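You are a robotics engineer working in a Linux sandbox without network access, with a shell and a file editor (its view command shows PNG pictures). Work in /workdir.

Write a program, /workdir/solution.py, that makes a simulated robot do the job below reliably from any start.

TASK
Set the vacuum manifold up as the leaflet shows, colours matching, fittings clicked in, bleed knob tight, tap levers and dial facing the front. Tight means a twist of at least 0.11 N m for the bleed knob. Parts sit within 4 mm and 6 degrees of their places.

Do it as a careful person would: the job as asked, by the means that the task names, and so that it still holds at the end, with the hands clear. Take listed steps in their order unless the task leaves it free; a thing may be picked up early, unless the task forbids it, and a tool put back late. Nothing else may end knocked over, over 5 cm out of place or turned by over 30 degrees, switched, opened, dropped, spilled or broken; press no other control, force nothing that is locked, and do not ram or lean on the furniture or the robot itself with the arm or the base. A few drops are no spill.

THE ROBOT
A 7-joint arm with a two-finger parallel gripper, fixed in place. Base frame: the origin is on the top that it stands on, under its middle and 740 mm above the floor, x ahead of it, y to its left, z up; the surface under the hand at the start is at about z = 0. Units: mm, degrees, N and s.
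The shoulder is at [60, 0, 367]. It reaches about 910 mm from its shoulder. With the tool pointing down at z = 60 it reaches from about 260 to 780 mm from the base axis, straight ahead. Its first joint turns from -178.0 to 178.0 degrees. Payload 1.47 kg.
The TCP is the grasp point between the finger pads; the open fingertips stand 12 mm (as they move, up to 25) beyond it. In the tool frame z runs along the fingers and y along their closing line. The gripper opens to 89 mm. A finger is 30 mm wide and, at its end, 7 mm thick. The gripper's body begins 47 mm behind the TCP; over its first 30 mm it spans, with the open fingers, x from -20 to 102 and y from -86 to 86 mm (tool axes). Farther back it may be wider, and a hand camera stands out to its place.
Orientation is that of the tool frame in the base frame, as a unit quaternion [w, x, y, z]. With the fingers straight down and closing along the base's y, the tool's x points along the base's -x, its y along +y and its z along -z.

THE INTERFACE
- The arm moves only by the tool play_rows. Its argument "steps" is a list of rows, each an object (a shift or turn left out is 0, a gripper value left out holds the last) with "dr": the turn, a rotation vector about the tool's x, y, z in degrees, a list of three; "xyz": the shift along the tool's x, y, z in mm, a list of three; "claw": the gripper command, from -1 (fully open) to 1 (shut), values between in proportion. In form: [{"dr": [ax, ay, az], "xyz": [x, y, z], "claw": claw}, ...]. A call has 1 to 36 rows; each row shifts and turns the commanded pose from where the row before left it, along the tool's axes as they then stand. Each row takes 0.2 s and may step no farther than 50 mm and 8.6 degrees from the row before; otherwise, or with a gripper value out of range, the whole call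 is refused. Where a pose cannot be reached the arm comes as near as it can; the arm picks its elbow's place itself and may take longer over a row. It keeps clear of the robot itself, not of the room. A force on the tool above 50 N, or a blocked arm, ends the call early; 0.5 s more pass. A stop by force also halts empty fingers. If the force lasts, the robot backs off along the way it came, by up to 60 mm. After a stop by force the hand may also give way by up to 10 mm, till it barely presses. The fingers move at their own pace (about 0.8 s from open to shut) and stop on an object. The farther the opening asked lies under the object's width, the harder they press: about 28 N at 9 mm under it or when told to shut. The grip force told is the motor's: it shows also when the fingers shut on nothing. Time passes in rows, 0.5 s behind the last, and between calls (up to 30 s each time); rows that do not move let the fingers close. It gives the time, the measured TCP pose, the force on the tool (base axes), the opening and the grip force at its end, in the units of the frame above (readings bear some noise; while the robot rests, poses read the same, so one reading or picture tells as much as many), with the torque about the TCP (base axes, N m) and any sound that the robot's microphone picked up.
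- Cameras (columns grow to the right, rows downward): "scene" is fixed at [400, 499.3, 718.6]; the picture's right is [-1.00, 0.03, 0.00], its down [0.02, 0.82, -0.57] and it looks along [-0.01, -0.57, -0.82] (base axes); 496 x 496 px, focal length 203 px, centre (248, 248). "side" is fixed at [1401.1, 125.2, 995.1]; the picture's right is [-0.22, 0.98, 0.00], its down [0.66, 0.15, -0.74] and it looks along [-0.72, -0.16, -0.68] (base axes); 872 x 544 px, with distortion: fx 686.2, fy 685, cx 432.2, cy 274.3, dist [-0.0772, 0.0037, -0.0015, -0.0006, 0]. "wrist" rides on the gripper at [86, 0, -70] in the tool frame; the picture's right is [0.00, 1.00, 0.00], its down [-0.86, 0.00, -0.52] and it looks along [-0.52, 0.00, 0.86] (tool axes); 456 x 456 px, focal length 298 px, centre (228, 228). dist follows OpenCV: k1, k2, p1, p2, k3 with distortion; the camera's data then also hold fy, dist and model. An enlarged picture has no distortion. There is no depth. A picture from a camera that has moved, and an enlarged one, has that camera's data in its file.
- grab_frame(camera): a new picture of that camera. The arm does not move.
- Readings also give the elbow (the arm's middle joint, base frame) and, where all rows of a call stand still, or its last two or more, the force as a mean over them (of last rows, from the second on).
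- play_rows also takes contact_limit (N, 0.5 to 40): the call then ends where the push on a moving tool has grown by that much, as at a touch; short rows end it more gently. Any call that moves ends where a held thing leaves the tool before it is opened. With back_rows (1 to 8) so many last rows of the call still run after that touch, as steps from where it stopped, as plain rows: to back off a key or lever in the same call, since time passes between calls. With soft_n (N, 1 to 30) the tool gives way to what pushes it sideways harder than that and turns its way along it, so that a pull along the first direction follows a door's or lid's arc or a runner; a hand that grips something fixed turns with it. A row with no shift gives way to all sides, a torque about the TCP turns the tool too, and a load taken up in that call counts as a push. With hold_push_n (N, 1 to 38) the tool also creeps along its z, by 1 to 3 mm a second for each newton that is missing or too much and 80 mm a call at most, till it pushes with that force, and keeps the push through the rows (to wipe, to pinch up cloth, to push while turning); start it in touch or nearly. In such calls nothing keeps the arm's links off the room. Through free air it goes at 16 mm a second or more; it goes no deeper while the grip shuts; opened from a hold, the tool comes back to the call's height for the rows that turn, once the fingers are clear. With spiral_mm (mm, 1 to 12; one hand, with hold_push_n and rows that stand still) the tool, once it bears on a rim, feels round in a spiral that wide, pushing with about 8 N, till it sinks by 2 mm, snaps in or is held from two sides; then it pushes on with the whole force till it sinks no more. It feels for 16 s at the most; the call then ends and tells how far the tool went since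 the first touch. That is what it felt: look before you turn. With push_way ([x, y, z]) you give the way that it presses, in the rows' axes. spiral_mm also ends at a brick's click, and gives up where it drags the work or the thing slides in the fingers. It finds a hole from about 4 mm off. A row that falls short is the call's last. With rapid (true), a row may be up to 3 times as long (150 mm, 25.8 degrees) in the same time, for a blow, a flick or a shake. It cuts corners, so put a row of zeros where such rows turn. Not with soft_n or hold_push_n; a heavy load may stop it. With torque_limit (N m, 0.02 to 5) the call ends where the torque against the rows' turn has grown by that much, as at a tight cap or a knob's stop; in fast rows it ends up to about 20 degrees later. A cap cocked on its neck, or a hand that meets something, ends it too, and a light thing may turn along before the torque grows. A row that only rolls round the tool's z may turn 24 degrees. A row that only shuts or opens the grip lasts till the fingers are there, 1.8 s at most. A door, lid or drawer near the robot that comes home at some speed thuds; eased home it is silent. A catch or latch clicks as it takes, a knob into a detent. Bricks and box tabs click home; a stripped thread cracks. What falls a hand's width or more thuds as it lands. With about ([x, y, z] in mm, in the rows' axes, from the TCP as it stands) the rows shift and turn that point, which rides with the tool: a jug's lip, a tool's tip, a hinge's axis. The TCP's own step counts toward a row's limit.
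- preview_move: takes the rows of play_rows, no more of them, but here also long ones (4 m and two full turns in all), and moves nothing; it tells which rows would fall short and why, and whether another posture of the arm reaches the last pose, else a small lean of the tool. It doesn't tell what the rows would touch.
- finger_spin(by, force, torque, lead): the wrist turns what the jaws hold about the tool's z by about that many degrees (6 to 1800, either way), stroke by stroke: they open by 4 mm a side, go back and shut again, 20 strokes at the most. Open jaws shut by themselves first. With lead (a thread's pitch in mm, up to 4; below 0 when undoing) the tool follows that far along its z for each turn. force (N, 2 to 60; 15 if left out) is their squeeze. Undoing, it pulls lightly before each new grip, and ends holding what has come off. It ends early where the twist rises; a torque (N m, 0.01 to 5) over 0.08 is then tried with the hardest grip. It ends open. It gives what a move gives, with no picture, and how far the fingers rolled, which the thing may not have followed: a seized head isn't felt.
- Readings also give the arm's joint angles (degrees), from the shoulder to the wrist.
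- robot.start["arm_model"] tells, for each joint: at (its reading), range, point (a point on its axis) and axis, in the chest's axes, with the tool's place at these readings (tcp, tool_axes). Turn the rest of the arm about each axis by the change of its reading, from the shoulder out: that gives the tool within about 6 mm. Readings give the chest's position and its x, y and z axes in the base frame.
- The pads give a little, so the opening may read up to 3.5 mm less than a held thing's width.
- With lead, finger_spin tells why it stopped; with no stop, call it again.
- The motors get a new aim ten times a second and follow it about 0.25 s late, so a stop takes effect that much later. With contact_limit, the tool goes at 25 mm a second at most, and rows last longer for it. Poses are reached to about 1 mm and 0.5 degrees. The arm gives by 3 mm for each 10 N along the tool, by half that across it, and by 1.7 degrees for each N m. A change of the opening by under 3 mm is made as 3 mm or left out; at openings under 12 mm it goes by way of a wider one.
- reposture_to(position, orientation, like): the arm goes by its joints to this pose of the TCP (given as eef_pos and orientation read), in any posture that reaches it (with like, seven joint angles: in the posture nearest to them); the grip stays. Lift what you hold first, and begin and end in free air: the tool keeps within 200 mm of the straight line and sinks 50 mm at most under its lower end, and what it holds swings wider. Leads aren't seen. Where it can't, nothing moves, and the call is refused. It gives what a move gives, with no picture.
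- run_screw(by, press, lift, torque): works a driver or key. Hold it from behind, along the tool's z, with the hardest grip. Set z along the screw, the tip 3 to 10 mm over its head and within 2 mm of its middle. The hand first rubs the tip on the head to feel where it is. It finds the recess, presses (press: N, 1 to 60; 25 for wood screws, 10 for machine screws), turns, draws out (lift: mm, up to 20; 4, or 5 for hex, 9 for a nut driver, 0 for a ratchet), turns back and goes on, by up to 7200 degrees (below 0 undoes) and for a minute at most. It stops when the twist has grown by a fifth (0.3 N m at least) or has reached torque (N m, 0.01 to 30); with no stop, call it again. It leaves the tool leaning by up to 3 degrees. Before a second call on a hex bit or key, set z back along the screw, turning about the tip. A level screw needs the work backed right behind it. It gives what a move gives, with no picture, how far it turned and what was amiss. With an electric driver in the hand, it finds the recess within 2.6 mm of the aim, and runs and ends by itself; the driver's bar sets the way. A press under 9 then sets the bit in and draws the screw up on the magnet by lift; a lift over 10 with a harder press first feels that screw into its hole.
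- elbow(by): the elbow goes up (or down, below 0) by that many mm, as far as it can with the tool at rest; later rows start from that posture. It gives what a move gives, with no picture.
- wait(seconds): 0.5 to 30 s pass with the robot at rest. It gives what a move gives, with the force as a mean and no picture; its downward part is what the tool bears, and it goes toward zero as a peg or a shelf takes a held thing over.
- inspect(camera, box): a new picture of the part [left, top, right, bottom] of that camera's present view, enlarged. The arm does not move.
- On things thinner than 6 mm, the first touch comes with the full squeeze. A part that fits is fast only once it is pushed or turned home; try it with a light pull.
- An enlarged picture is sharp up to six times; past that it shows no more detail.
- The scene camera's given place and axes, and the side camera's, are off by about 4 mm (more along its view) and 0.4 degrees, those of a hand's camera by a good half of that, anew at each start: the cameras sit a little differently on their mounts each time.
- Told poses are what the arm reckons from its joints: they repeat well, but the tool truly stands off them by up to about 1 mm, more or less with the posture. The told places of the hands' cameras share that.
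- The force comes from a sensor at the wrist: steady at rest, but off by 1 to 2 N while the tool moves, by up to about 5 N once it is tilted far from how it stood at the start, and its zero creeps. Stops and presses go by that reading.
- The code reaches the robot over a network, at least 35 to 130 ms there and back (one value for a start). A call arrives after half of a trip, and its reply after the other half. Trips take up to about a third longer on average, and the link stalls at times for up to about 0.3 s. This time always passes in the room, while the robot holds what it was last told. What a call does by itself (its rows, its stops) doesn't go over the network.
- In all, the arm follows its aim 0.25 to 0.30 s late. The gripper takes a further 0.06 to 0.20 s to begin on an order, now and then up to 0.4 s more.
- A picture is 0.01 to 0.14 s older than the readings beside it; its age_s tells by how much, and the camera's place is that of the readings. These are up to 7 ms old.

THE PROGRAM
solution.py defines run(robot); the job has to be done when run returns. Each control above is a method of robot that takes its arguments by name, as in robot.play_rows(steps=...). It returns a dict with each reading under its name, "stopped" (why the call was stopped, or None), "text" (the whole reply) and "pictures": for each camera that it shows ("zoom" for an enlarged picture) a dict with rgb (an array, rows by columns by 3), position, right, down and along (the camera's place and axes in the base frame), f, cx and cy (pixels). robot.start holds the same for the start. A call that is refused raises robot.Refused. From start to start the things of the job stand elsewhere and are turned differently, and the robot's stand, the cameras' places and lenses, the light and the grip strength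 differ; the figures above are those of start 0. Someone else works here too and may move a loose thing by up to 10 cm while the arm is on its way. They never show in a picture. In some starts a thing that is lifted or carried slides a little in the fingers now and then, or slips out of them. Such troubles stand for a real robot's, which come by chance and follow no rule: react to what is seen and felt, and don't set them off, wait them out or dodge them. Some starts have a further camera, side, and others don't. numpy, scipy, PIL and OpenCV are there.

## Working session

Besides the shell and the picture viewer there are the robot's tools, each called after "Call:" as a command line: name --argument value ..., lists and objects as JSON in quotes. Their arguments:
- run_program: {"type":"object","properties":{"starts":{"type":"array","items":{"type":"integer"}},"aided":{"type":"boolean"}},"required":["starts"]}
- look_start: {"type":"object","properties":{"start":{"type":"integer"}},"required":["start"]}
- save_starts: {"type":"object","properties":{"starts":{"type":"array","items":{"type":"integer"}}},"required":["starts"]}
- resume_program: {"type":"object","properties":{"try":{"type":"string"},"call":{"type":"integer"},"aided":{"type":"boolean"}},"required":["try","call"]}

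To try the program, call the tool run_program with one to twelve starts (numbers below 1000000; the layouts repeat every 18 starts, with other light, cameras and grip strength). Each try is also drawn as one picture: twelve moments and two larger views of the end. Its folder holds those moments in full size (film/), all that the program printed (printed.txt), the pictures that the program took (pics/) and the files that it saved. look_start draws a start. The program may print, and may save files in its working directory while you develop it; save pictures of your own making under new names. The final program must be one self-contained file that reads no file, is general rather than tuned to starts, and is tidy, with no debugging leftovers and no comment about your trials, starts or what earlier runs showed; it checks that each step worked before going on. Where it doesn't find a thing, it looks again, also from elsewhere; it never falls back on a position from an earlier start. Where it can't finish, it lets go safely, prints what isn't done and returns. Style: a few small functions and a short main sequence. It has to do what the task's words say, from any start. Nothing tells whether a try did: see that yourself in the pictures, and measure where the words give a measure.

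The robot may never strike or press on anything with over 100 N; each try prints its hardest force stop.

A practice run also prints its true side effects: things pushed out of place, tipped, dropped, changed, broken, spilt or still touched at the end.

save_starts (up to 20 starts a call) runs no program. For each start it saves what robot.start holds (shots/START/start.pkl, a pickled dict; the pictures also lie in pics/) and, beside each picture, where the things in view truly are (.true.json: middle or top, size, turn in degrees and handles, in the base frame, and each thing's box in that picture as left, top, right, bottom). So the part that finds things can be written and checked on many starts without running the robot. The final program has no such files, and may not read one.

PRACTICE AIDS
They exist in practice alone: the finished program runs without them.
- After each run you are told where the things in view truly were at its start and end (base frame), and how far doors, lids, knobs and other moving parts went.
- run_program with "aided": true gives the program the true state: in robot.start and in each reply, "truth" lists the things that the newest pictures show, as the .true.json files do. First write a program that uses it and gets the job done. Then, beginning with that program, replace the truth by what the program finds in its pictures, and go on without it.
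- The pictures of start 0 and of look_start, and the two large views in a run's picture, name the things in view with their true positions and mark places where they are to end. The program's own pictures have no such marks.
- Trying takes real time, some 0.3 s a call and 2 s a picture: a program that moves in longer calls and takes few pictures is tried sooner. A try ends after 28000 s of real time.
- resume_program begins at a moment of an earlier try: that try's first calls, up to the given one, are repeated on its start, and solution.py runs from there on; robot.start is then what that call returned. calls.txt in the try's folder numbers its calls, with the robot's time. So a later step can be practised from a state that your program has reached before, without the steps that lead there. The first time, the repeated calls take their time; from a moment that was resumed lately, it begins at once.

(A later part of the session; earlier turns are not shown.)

View /tmp/m.png

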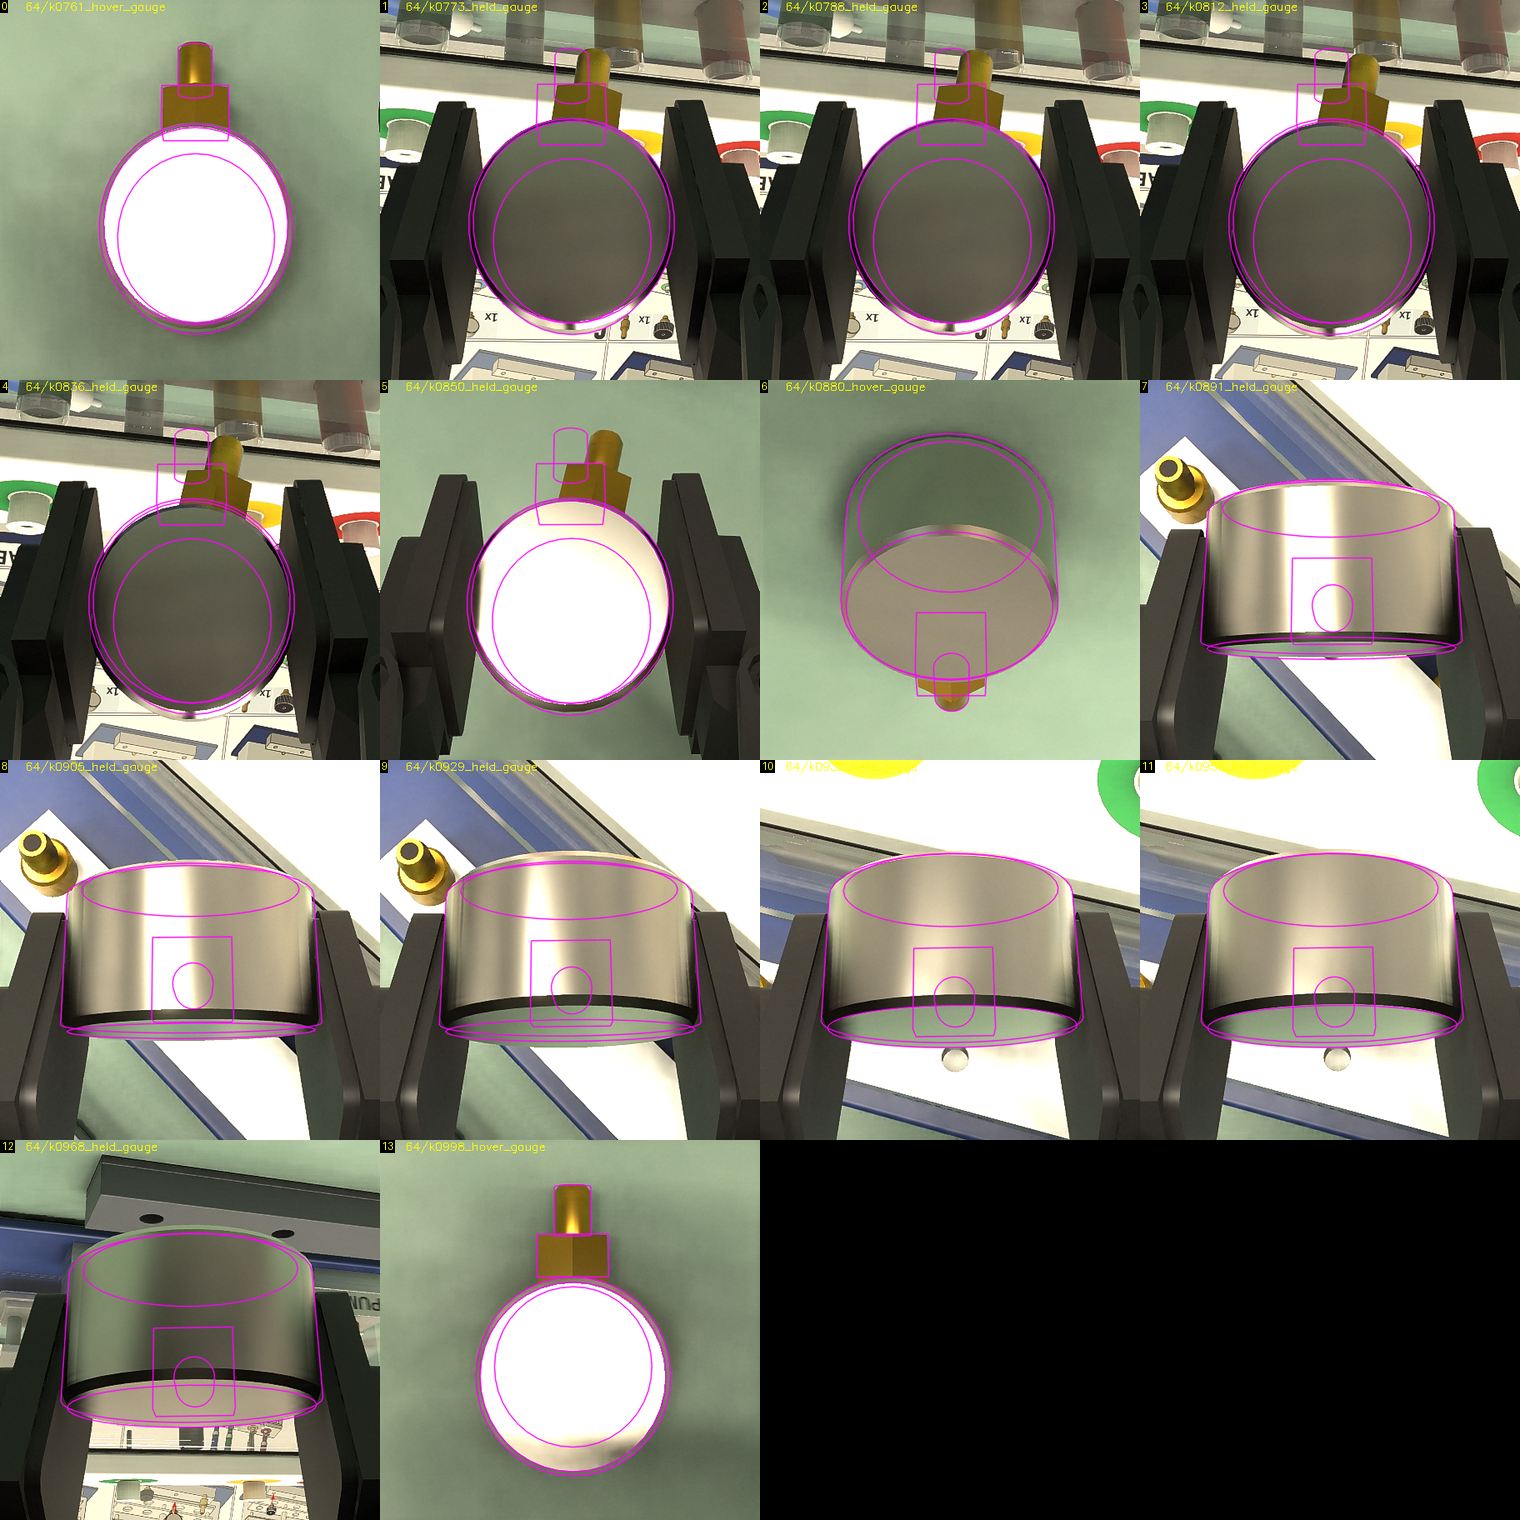

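```bash
cd /workdir; ls; wc -l src/*; cat dev/build.sh; cat dev/full.py; cat dev/hooks.py
```

```text
dev
pics
runs
shots
solution.py
src
start0
   83 src/a_geometry.py
  180 src/b_models.py
  381 src/c_vision.py
  144 src/d_arm.py
  127 src/e_room.py
  214 src/f_station.py
  201 src/g_plan.py
  109 src/h_seats.py
  341 src/i_steps.py
 1780 total
#!/bin/bash
# usage: build.sh [extra dev files...]
cd /workdir; python3 - "$@" <<'P'
import sys,glob
fs=sorted(glob.glob('src/*.py'))+sys.argv[1:]
open('solution.py','w').write('\n\n\n'.join(open(f).read().strip('\n') for f in fs)+'\n')
P
python3 -c "import ast;ast.parse(open('/workdir/solution.py').read())" && wc -l solution.py
def run(robot):
    import traceback
    st=begin(robot); t0=time.time(); out=[]; setbacks=[]
    global back_off
    plain=back_off
    def back_off(s): setbacks.append(s.arm.robot.n); print('  (setback at #%d)'%s.arm.robot.n); plain(s)
    try:
        if st.manifold.pose is None: persist(st,Station.take_stock,tries=3)
        for part in st.parts:
            if not part.done and (host(st,part) is st.manifold or host(st,part).done) and str(part) not in globals().get('SKIP',()):
                save(st,str(part))
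                if not persist(st,advance,part,tries=14): print('FAILED',part); out.append(str(part)); part.done=False
                if str(part)==globals().get('STOP') or len(out)>3: break
                if time.time()-t0>5400: out.append('TIME after '+str(part)); break
    except Exception: traceback.print_exc(file=__import__('sys').stdout); out.append('CRASH')
    plain(st); print('\n'*3000+f'calls {st.arm.robot.n} real {time.time()-t0:.0f} cpu {time.process_time():.0f} setbacks {len(setbacks)} failed',out)
import pickle, time
np.set_printoptions(precision=2, suppress=True, linewidth=200)
def overlay(view,things,k=1):
    im=cv2.resize(np.clip(view.rgb,0,255).astype(np.uint8),None,fx=k,fy=k,interpolation=cv2.INTER_CUBIC)
    for t in things:
        if t is None or t.pose is None: continue
        for paint,o,_ in draw(t,view):
            if paint!='any': cv2.polylines(im,[np.int32(np.clip((o+.5)*k-.5,-9000,9000)*16)],True,(255,0,255),1,cv2.LINE_AA,4)
    return im
N=[0]
def show(name,view,things):
    N[0]+=1; cv2.imwrite(f'v{N[0]:03d}_{name}.jpg'.replace(' ','_'),overlay(view,things)[...,::-1])
def pack(v): return (np.clip(v.rgb,0,255).astype(np.uint8),v.f,v.centre+.5,v.tool,v.opening)
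class Proxy:
    def __init__(s,r,n=0): s._r=r; s.n=n; s.start=r.start; s.Refused=r.Refused
    def __getattr__(s,k):
        f=getattr(s._r,k)
        def g(**a): s.n+=1; return f(**a)
        return g
def save(st,name):
    d=dict(taken_from=st.taken_from,bias=st.arm.bias,square=[t.square for t in st.things],poses=[t.pose for t in st.things],done=[t.done for t in st.things],lens=st.lens,tint=st.tint,n=st.arm.robot.n,model=st.arm.robot.start['arm_model'],f=st.focal,
           clutter=None if st.clutter is None else {k:np.packbits(v) for k,v in st.clutter.taken.items()},origin=getattr(st,'origin',None),
           held=None if st.held is None else st.things.index(st.held),grasp=None if st.grasp is None else vars(st.grasp))
    open(f'state_{st.arm.robot.n:04d}_{name}.pkl'.replace(' ','_'),'wb').write(pickle.dumps(d))
def begin(robot):
    if 'STATE' not in globals(): return Station(Proxy(robot))
    import base64,gzip; d=pickle.loads(gzip.decompress(base64.b64decode(STATE))); p=Proxy(robot,d['n']); p.start=dict(robot.start,arm_model=d['model'],pictures={'wrist':{'f':d['f']}})
    st=Station(p); st.lens,st.tint=d['lens'],d['tint']
    for t,a,b in zip(st.things,d['poses'],d['done']): t.pose,t.done=a,b
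    if d['held'] is not None: st.held,st.grasp=st.things[d['held']],Grasp(**d['grasp'])
    st.clutter=Clutter(st.manifold.pose); st.taken_from=d.get('taken_from'); st.arm.bias=d.get('bias',np.zeros(3)); st.arm.note(robot.start)
    for t,q in zip(st.things,d.get('square',[])): t.square=q
    for k,v in (d.get('clutter') or {}).items(): t=st.clutter.taken[k]; t[:]=np.unpackbits(v)[:t.size].reshape(t.shape)
    return st
def extra(text):
    return ' | '.join(l for l in text.split('\n') if l.split(':')[0] not in('eef_pos','orientation','contact_force','moment','grip_width','grasp_force','joint angles','elbow','chest position','chest axes','joints allow a turn about the tool\'s z of'))
def showpts(name,view,pts,things=()):
    im=overlay(view,things)
    for P in pts:
        for u,v in view.project(P).round().astype(int):
            if 0<=u<im.shape[1] and 0<=v<im.shape[0]: im[v,u]=(255,255,0) if P[0,2]<20 else (255,0,0)
    N[0]+=1; cv2.imwrite(f'v{N[0]:03d}_{name}.jpg'.replace(' ','_'),im[...,::-1])


def left(st,place): return (inv(st.manifold.pose)[:3,:3]@(st.arm.pose@inv(st.grasp.tool)-place)[:3,3])
def brief(t):
    t=extra(t)
    for a,b in (("the force on the tool changed by as much as was asked; the commanded pose now lies on the row's line, as far along as the tool got",'touch'),('; the commanded pose is now the measured one',''),('it sank and bears again, or is held from two sides','sank'),('the tool went since the first touch','went'),('stopped in row','row')): t=t.replace(a,b)
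    return ' | '.join(x for x in t.split(' | ') if not x.startswith(('t:','mean force')))
def note(st,place,tag): print('   ',tag,'' if place is None else left(st,place).round(1),'F',st.arm.force,'w',st.arm.width,brief(st.arm.text)[:200])
SCORES={}
def note_score(part,score): SCORES[str(part)]=score
def note_plan(st,part,g,place,direct): print(f'{part} #{st.arm.robot.n}','direct' if direct else 'DETOUR','slants %.0f %.0f'%(slant(part.pose@g.tool),slant(place@g.tool)),'w',g.width,g.wide,'' if g.swivel is None else 'SWIVEL %.0f'%np.linalg.norm(untwist(g.swivel)[3:]),'lik %.2f'%SCORES.get(str(part),0),'at',apply(inv(st.manifold.pose),part.middle()).round())
def note_grasp(st,view,part,found):
    T=view.tool; print('    held %.2f'%edge_support(part,view,.25),'' if found is part else 'SLID %s %.2f'%(np.r_[T[:3,:3].T@(found.pose-part.pose)[:3,3],untwist(inv(T)@found.pose@inv(part.pose)@T)[4]][[0,2,3]].round(1),edge_support(found,view,.25)))
    show(f'{part} held',view,[found]); keep('held',st,part,[view])
def note_seen(st,part,found,views):
    print('    seen',untwist(inv(seat(st,part))@found.pose).round(1),'lik %.2f'%likeness_in(found,views),len(views))
    for v in views: show(f'{part} seen',v,[found])
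    keep('seen',st,found,views)
def keep(tag,st,part,views):
    pickle.dump(dict(kind=part.kind,colour=part.colour,pose=part.pose,lens=st.lens,tint=st.tint,views=[pack(v) for v in views],poses=[t.pose for t in st.things]),open(f'k{st.arm.robot.n:04d}_{tag}_{part}.pkl'.replace(' ','_'),'wb'))
def note_host(st,base,found,views):
    print('  host',base,untwist(inv(base.pose)@found.pose)[[0,1,5]].round(1),'lik %.2f'%likeness_in(found,views),len(views)); keep('host',st,base,views)
def note_hover(st,found,view):
    print('    hover lik %.2f shown %.2f'%(likeness_in(found,[view]),view.shows(found.cloud()).mean())); show(f'{found} hover',view,[found]); keep('hover',st,found,[view])
def note_press(arm,rest,sent,gone): print('      .',(arm.force-rest).round(1),gone.round(1),'eased' if sent is None else sent.round(1),'SNAP' if arm.clicked() else '',arm.stopped or '')
def note_pushed(st,height,lean): print('    pushed to %.1f'%height,'lean',lean.round(1),'SNAP' if st.arm.clicked() else 'SILENT')
def note_state(st,name): save(st,name)
def note_stock(st,views):
    keep('stock',st,st.manifold,views); print('stock missing',[str(p) for p in st.parts if p.pose is None],'lens',untwist(inv(CAMERA)@st.lens))
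[ctx6] started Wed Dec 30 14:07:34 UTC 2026
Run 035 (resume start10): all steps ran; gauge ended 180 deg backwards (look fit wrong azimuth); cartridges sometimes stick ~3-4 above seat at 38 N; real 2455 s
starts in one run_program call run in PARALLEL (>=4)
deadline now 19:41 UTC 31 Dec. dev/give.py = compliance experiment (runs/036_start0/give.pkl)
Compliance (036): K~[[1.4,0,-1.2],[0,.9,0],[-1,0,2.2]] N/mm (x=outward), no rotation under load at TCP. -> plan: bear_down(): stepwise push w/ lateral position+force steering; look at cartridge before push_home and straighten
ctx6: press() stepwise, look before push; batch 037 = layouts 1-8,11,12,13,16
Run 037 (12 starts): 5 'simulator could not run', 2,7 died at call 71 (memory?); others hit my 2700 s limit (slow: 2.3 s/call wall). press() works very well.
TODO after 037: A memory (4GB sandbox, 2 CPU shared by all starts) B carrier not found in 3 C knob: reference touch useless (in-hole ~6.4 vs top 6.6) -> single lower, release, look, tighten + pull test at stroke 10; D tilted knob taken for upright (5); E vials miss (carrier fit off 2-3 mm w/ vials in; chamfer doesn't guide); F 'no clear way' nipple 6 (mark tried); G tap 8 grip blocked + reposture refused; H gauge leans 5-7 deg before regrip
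[ctx7] started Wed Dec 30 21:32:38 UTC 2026; vial catches at ledge 24 (needs wiggle); wall time = 1.3 x sim time
done ctx7: A (uint8 paints), B (plate mask, slides), D (knob rests, prior as candidate); dev/surv.py, shots(run,a,b)
done ctx7: C,E (rub), F, G (squared at hover, sweep fallback), H
batch 038 = 0,3,4,6,7,12,16,17 launched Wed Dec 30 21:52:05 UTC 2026
Run 038: full success 0,6,16; failed carrier 3,4; red cart 3, green cart 7, red+green cart 12, lid 17. 8 parallel OK (50 min)
[ctx8] started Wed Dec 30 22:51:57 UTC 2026
ctx8: swivel grasps + extra cartridge holds + enters(); dev/far.py tests far cartridges only; dev/lib.py = why(), nearmap()
run 039: swivel works live (7, 12); remaining: 'no clear way' in put_down after slip
IK decay fix; dev/routes.py N = offline plan+route check; batch 040 = 1,2,5,8,9,11,13,14 launched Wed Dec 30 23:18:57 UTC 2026
Run 040: full success 2,5,8,9,11,13; failed gauge in 1 (backwards), yellow vial in 14 (not moved)
fixed after 040: look_at_seat ranks by sharp edges; search jitter + search for missing at stock; access checks rise 55
gauge rests added, full-circle seat search w/ prior bonus; dev/drop.py (drops parts on purpose); batch 041 = 1,3,4,7,10,12,15,17 with drops, launched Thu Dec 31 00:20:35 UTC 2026
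[ctx9] started Thu 01:41. Run 041 causes: knob/tap land on head (no plan), lid landed upside down (skip), gauge propped on cartridge (skip), tap height drift in resting_fit, slanted lever hold not square, vial outside belongs, lying vial direction. (src before: /tmp/src_ctx8)
ctx9: upturned rests/plans, glass paint, square only if upright hold; batch 042 = 58..65 (dev build, no drops) launched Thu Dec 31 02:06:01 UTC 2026
Run 042 (58..65, dev build): 8/8 full success
```

```bash
cd /workdir; cp -r src /tmp/src_ctx9; cp -r src dev/src_ctx9; cat src/a_geometry.py src/b_models.py
```

```text
"""Sets the vacuum manifold up as its leaflet shows.

Everything is found with the wrist camera, by fitting simple models of the parts to the edges in its pictures.
Lengths are in mm, angles in degrees, poses are 4 x 4 matrices in the base frame.
"""
import itertools
import re
from contextlib import suppress
from dataclasses import dataclass, replace
from functools import cache

import cv2
import numpy as np
from scipy.ndimage import gaussian_filter1d
from scipy.spatial import cKDTree
from scipy.spatial.transform import Rotation

X, Y, Z = np.eye(3)


class Setback(Exception):
    """A step did not work; looking again and retrying may cure it."""


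# ---------------------------------------------------------------- geometry

def unit(v):
    return np.asarray(v, float) / (np.linalg.norm(v, axis=-1, keepdims=True) + 1e-12)


def frame(axes=np.eye(3), origin=(0, 0, 0)):
    pose = np.eye(4)
    pose[:3, :3], pose[:3, 3] = axes, origin
    return pose


def shift(*xyz):
    return frame(origin=np.ravel(xyz))


def turn(axis, angle):
    return frame(Rotation.from_rotvec(unit(axis) * angle, degrees=True).as_matrix())


def twist(xyz_and_turn):
    return frame(Rotation.from_rotvec(xyz_and_turn[3:], degrees=True).as_matrix(), xyz_and_turn[:3])


def untwist(pose):
    return np.r_[pose[:3, 3], Rotation.from_matrix(pose[:3, :3]).as_rotvec(degrees=True)]


def inv(pose):
    return frame(pose[:3, :3].T, -pose[:3, :3].T @ pose[:3, 3])


def apply(pose, points):
    return np.asarray(points, float) @ pose[:3, :3].T + pose[:3, 3]


def about(point, motion):
    return shift(point) @ motion @ shift(-np.asarray(point, float))


def raised(pose, by):
    return shift(0, 0, by) @ pose


def heading(v):
    return np.degrees(np.arctan2(v[1], v[0]))


def wrap(angle):
    return (angle + 180) % 360 - 180


def angle_between(a, b):
    return np.degrees(np.arccos(np.clip(unit(a) @ unit(b), -1, 1)))


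def swing(a, b):
    """The least turn that takes direction a to direction b."""
    return turn(np.cross(a, b), angle_between(a, b))

# ---------------------------------------------------------------- the things

@dataclass
class Solid:
    """A convex piece of a thing between two like rings of points. Higher layers are drawn over lower ones.

    The paint "own" is the part's colour, "shiny" shows nothing but edges, "any" and "clear" just hide what is
    behind them, and "glass" shows only on a vial that has fallen over.
    """
    paint: str
    rings: np.ndarray
    layer: int = 0

    def moved(self, pose):
        return Solid(self.paint, apply(pose, self.rings), self.layer)

    def surface(self, spacing):
        low, high = self.rings
        for ring in (0, 1):
            closed = np.r_[self.rings[ring], self.rings[ring, :1]]
            steps = np.ceil(np.linalg.norm(np.diff(closed, axis=0), axis=1) / spacing).astype(int) if not ring else steps
            at = np.concatenate([i + np.arange(n) / n for i, n in enumerate(steps)])
            dense = np.stack([np.interp(at, np.arange(len(closed)), column) for column in closed.T], 1)
            low, high = (low, dense) if ring else (dense, high)
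        sheets = [(low, high), (low, low.mean(0)), (high, high.mean(0))]
        return np.concatenate([np.linspace(a, b, int(np.linalg.norm(a - b, axis=1).min() / spacing) + 2).reshape(-1, 3)
                               for a, b in sheets])


def drum(paint, z0, z1, diameter, top_diameter=None, at=(0, 0), layer=0):
    angles = np.linspace(0, 2 * np.pi, 40, endpoint=False)
    return Solid(paint, np.array([np.c_[at[0] + d / 2 * np.cos(angles), at[1] + d / 2 * np.sin(angles), np.full(40, z)]
                                  for z, d in ((z0, diameter), (z1, top_diameter or diameter))]), layer)


def block(paint, xs, ys, zs, layer=0):
    corners = [(xs[0], ys[0]), (xs[1], ys[0]), (xs[1], ys[1]), (xs[0], ys[1])]
    return Solid(paint, np.array([[(x, y, z) for x, y in corners] for z in zs], float), layer)


def facing_front(z):
    return shift(0, 0, z) @ turn(X, 90)


# Each thing has its origin under its foot, z up and its front toward -y.
COLOURS = ("red", "yellow", "green", "blue")
PORT_X = dict(zip(COLOURS, (-80, -36, 36, 80)))
BAR_X = {"nipple": -66, "gauge": 0, "knob": 66}
BAR_Y, BAR_TOP, TANK_FLOOR, TANK_RIM, RACK_TOP, PLATE_TOP = -65, 34, 17, 98, 18, 100
SHAPES = {
    "manifold": [block("blue", (-130, 130), (-86, 38), (0, 8)),
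                 block("any", (-85, 85), (BAR_Y - 14, BAR_Y + 14), (8, BAR_TOP), 1),
                 block("white", (-85, 85), (BAR_Y - 14, BAR_Y + 14), (BAR_TOP, BAR_TOP), 2),
                 *[drum("hole", BAR_TOP, BAR_TOP, 8.4, at=(x, BAR_Y), layer=3) for x in BAR_X.values()],
                 *[block("any", (-120, 120), ys, (8, TANK_RIM), 4) for ys in ((-29, -24), (24, 29))],
                 *[block("any", xs, (-29, 29), (8, TANK_RIM), 4) for xs in ((-120, -115), (115, 120))]],
    "leaflet": [block("sheet", (-220, 220), (0, 310), (0, 0)).moved(turn(X, 60))],
    "plate": [block("any", (-130, 139), (-130, 215), (68, PLATE_TOP))],
    "stand": [drum("any", PLATE_TOP, 300, 130, at=(60, 0)), drum("any", PLATE_TOP, 1000, 70, at=(-100, 170))],
    "keep-out": [block("any", (-137, 146), (-137, 222), (85, 107)), drum("any", 115, 300, 170, at=(60, 0))],
    "fingers": [block("black", (-14.05, 15.15), (side * 44.4, side * 52.15), (-10, 11)) for side in (1, -1)],
    "carrier": [block("any", (-111.5, 111.5), (-20.5, 20.5), (0, 8)),
                block("any", (-109, 109), (-18.5, 18.5), (8, 32)),
                block("white", (-109, 109), (-18.5, 18.5), (32, 32), 1),
                *[drum("hole", 32, 32, 19.2, at=(x, 0), layer=2) for x in PORT_X.values()],
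                drum("any", 32, 76, 16, layer=3)],
    "lid": [block("any", (-120, 120), (-29, 29), (21.5, 33)),
            block("white", (-120, 120), (-29, 29), (33, 33), 1),
            *[drum(colour, 33, 33, 31.6, at=(x, 0), layer=2) for colour, x in PORT_X.items()],
            *[drum("any", 33, 43, 14, 12, at=(x, 0), layer=3) for x in PORT_X.values()]],
    "vial": [drum("glass", 0, 21.6, 18.2), drum("own", 21.6, 54.3, 18.3), drum("clear", 54.3, 60, 18.3)],
    "knob": [drum("yellow", 0, 7, 7.6), drum("yellow", 7, 14, 14), drum("dark", 14, 27.5, 26.7),
             drum("black", 27.5, 27.5, 4.2)],
    "nipple": [drum("yellow", 0.3, 12, 8.8), drum("yellow", 12.3, 27.7, 16), drum("yellow", 28, 46, 8.8)],
    "gauge": [drum("yellow", 0.3, 11, 8), block("yellow", (-7.5, 7.5), (-7.5, 7.5), (11, 20)),
              *[drum(paint, z0, z1, d).moved(facing_front(40))
                for paint, z0, z1, d in (("mirror", -11, -11, 38), ("shiny", -10, 10, 40), ("white", 11, 11, 35.5))]],
    "tap": [drum("white", 0, 8, 4.5), drum("own", 8, 34.6, 12.5, 11.8),
            drum("black", 6.3, 11, 5.6).moved(facing_front(16)), block("black", (-7.2, 7.2), (-15.6, -11), (13.6, 18.7))],
    "cartridge": [drum("white", 0, 8, 4.5), drum("white", 8, 12, 11, 17.3), drum("white", 12, 26.2, 17.3),
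                  drum("own", 26.2, 64.3, 17.4), drum("white", 64.3, 70, 17.3), drum("white", 70, 72, 22),
                  drum("shiny", 72, 72, 14.2)],
}
ROUND, LARGE = ("vial", "knob", "nipple", "cartridge"), ("carrier", "lid")


def cloud_of(solids, spacing=2.5):
    points = np.concatenate([solid.surface(spacing) for solid in solids if solid.paint != "hole"])
    return points[np.unique(np.round(points / (0.7 * spacing)), axis=0, return_index=True)[1]]


CLOUDS = {kind: cloud_of(solids, 5 if kind in ("leaflet", "plate", "stand", "keep-out") else 2.5) for kind, solids in SHAPES.items()}


def lying(height, spin=0, lean=90):
    """A pose on the bench with the foot toward +x and the foot's middle at this height."""
    return shift(0, 0, height) @ turn(Y, -lean) @ turn(Z, spin)


def standing(*heights):
    return [shift(0, 0, z) for z in heights]


# How a thing is found: the paint of a telltale patch, the patch's middle, its area, and how the thing may rest.
SIGNS = {
    "manifold": ("white", (0, BAR_Y, BAR_TOP), (2500, 8000), standing(0)),
    "lid": ("red", (PORT_X["red"], 0, 33), (350, 900), standing(0)),
    "carrier": ("white", (0, 0, 30), (3500, 14000), standing(0)),
    "vial": ("own", (0, 0, 36), (50, 1100), standing(0) + [lying(9.3)]),
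    "knob": ("spot", (0, 0, 21), (200, 1900), standing(0, RACK_TOP - 7) + [lying(3.1, lean=54), lying(13.4)]),
    "nipple": ("yellow", (0, 0, 22), (170, 750), [lying(8)]),
    "gauge": ("yellow", (0, 0, 12), (70, 450),
              [lying(11, -90), lying(11, 90), lying(3.7, 0, 66), lying(3.7, 180, 66)]),
    "tap": ("own", (0, 0, 23), (60, 520), standing(RACK_TOP - 8) + [lying(6.3, spin) for spin in (0, 90, 180)]),
    "cartridge": ("own", (0, 0, 45), (350, 1000), [lying(8.8), lying(20.2, lean=100)]),
}


@dataclass(eq=False)
class Thing:
    kind: str
    colour: str = ""
    pose: np.ndarray = None
    done: bool = False
    square: bool = True
    handled: bool = False
    detours: int = 0

    def __str__(self):
        return f"{self.colour} {self.kind}".strip()

    def paint(self, name):
        return self.colour if name == "own" else name

    def at(self, pose):
        return replace(self, pose=pose)

    def upright(self):
        """Whether it stands on its foot or on its head."""
        return abs(self.pose[2, 2]) > 0.99

    def rests(self):
        """The ways in which it may rest; a small part that has been in the hand may also have fallen on its head."""
        upturned = [lying(CLOUDS[self.kind][:, 2].max(), lean=180)]
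        return SIGNS[self.kind][3] + upturned * (self.handled and self.kind in (*ROUND, "tap"))

    def cloud(self):
        return apply(self.pose, CLOUDS[self.kind])

    def middle(self):
        return apply(self.pose, (CLOUDS[self.kind].min(0) + CLOUDS[self.kind].max(0)) / 2)


# ---------------------------------------------------------------- the hand's shape

CAMERA = frame(np.array([[0, 1, 0], [-.8553, 0, -.5181], [-.5181, 0, .8553]]).T, (86, 0, -70))
FULLY_OPEN = 88


def fingertip(opening):
    """How far the fingertips stand beyond the TCP."""
    return np.interp(opening, (0, 22, 45, 67, 89), (24, 24.3, 23, 19, 12))


@cache
def hand_boxes(opening):
    """The hand's +y half as boxes (x, y, z ranges) in the tool frame, the pad first."""
    y, tip = opening / 2, fingertip(opening)
    elbow = np.interp(opening, (0, 45, 89), (52, 72, 87))
    return np.array([[(-15, 15), (y, y + 7), (tip - 38, tip)],
                     [(-7, 7), (y + 7, y + 14), (tip - 40, tip - 8)],
                     [(-12, 12), (y + 2, y + 19), (tip - 52, tip - 39)],
                     [(-12, 12), (y + 2, y + 33), (tip - 70, tip - 49)],
                     [(-6, 6), (y + 20, elbow), (tip - 100, tip - 56)],
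                     [(-27, 31), (-52, 52), (-85, -47)],
                     [(-39, 39), (-52, 52), (-170, -85)],
                     [(-56, 80), (-17, 17), (-132, -80)],
                     [(76, 110), (-15, 15), (-100, -64)],
                     [(-55, 55), (-58, 58), (-300, -150)]], float)
```

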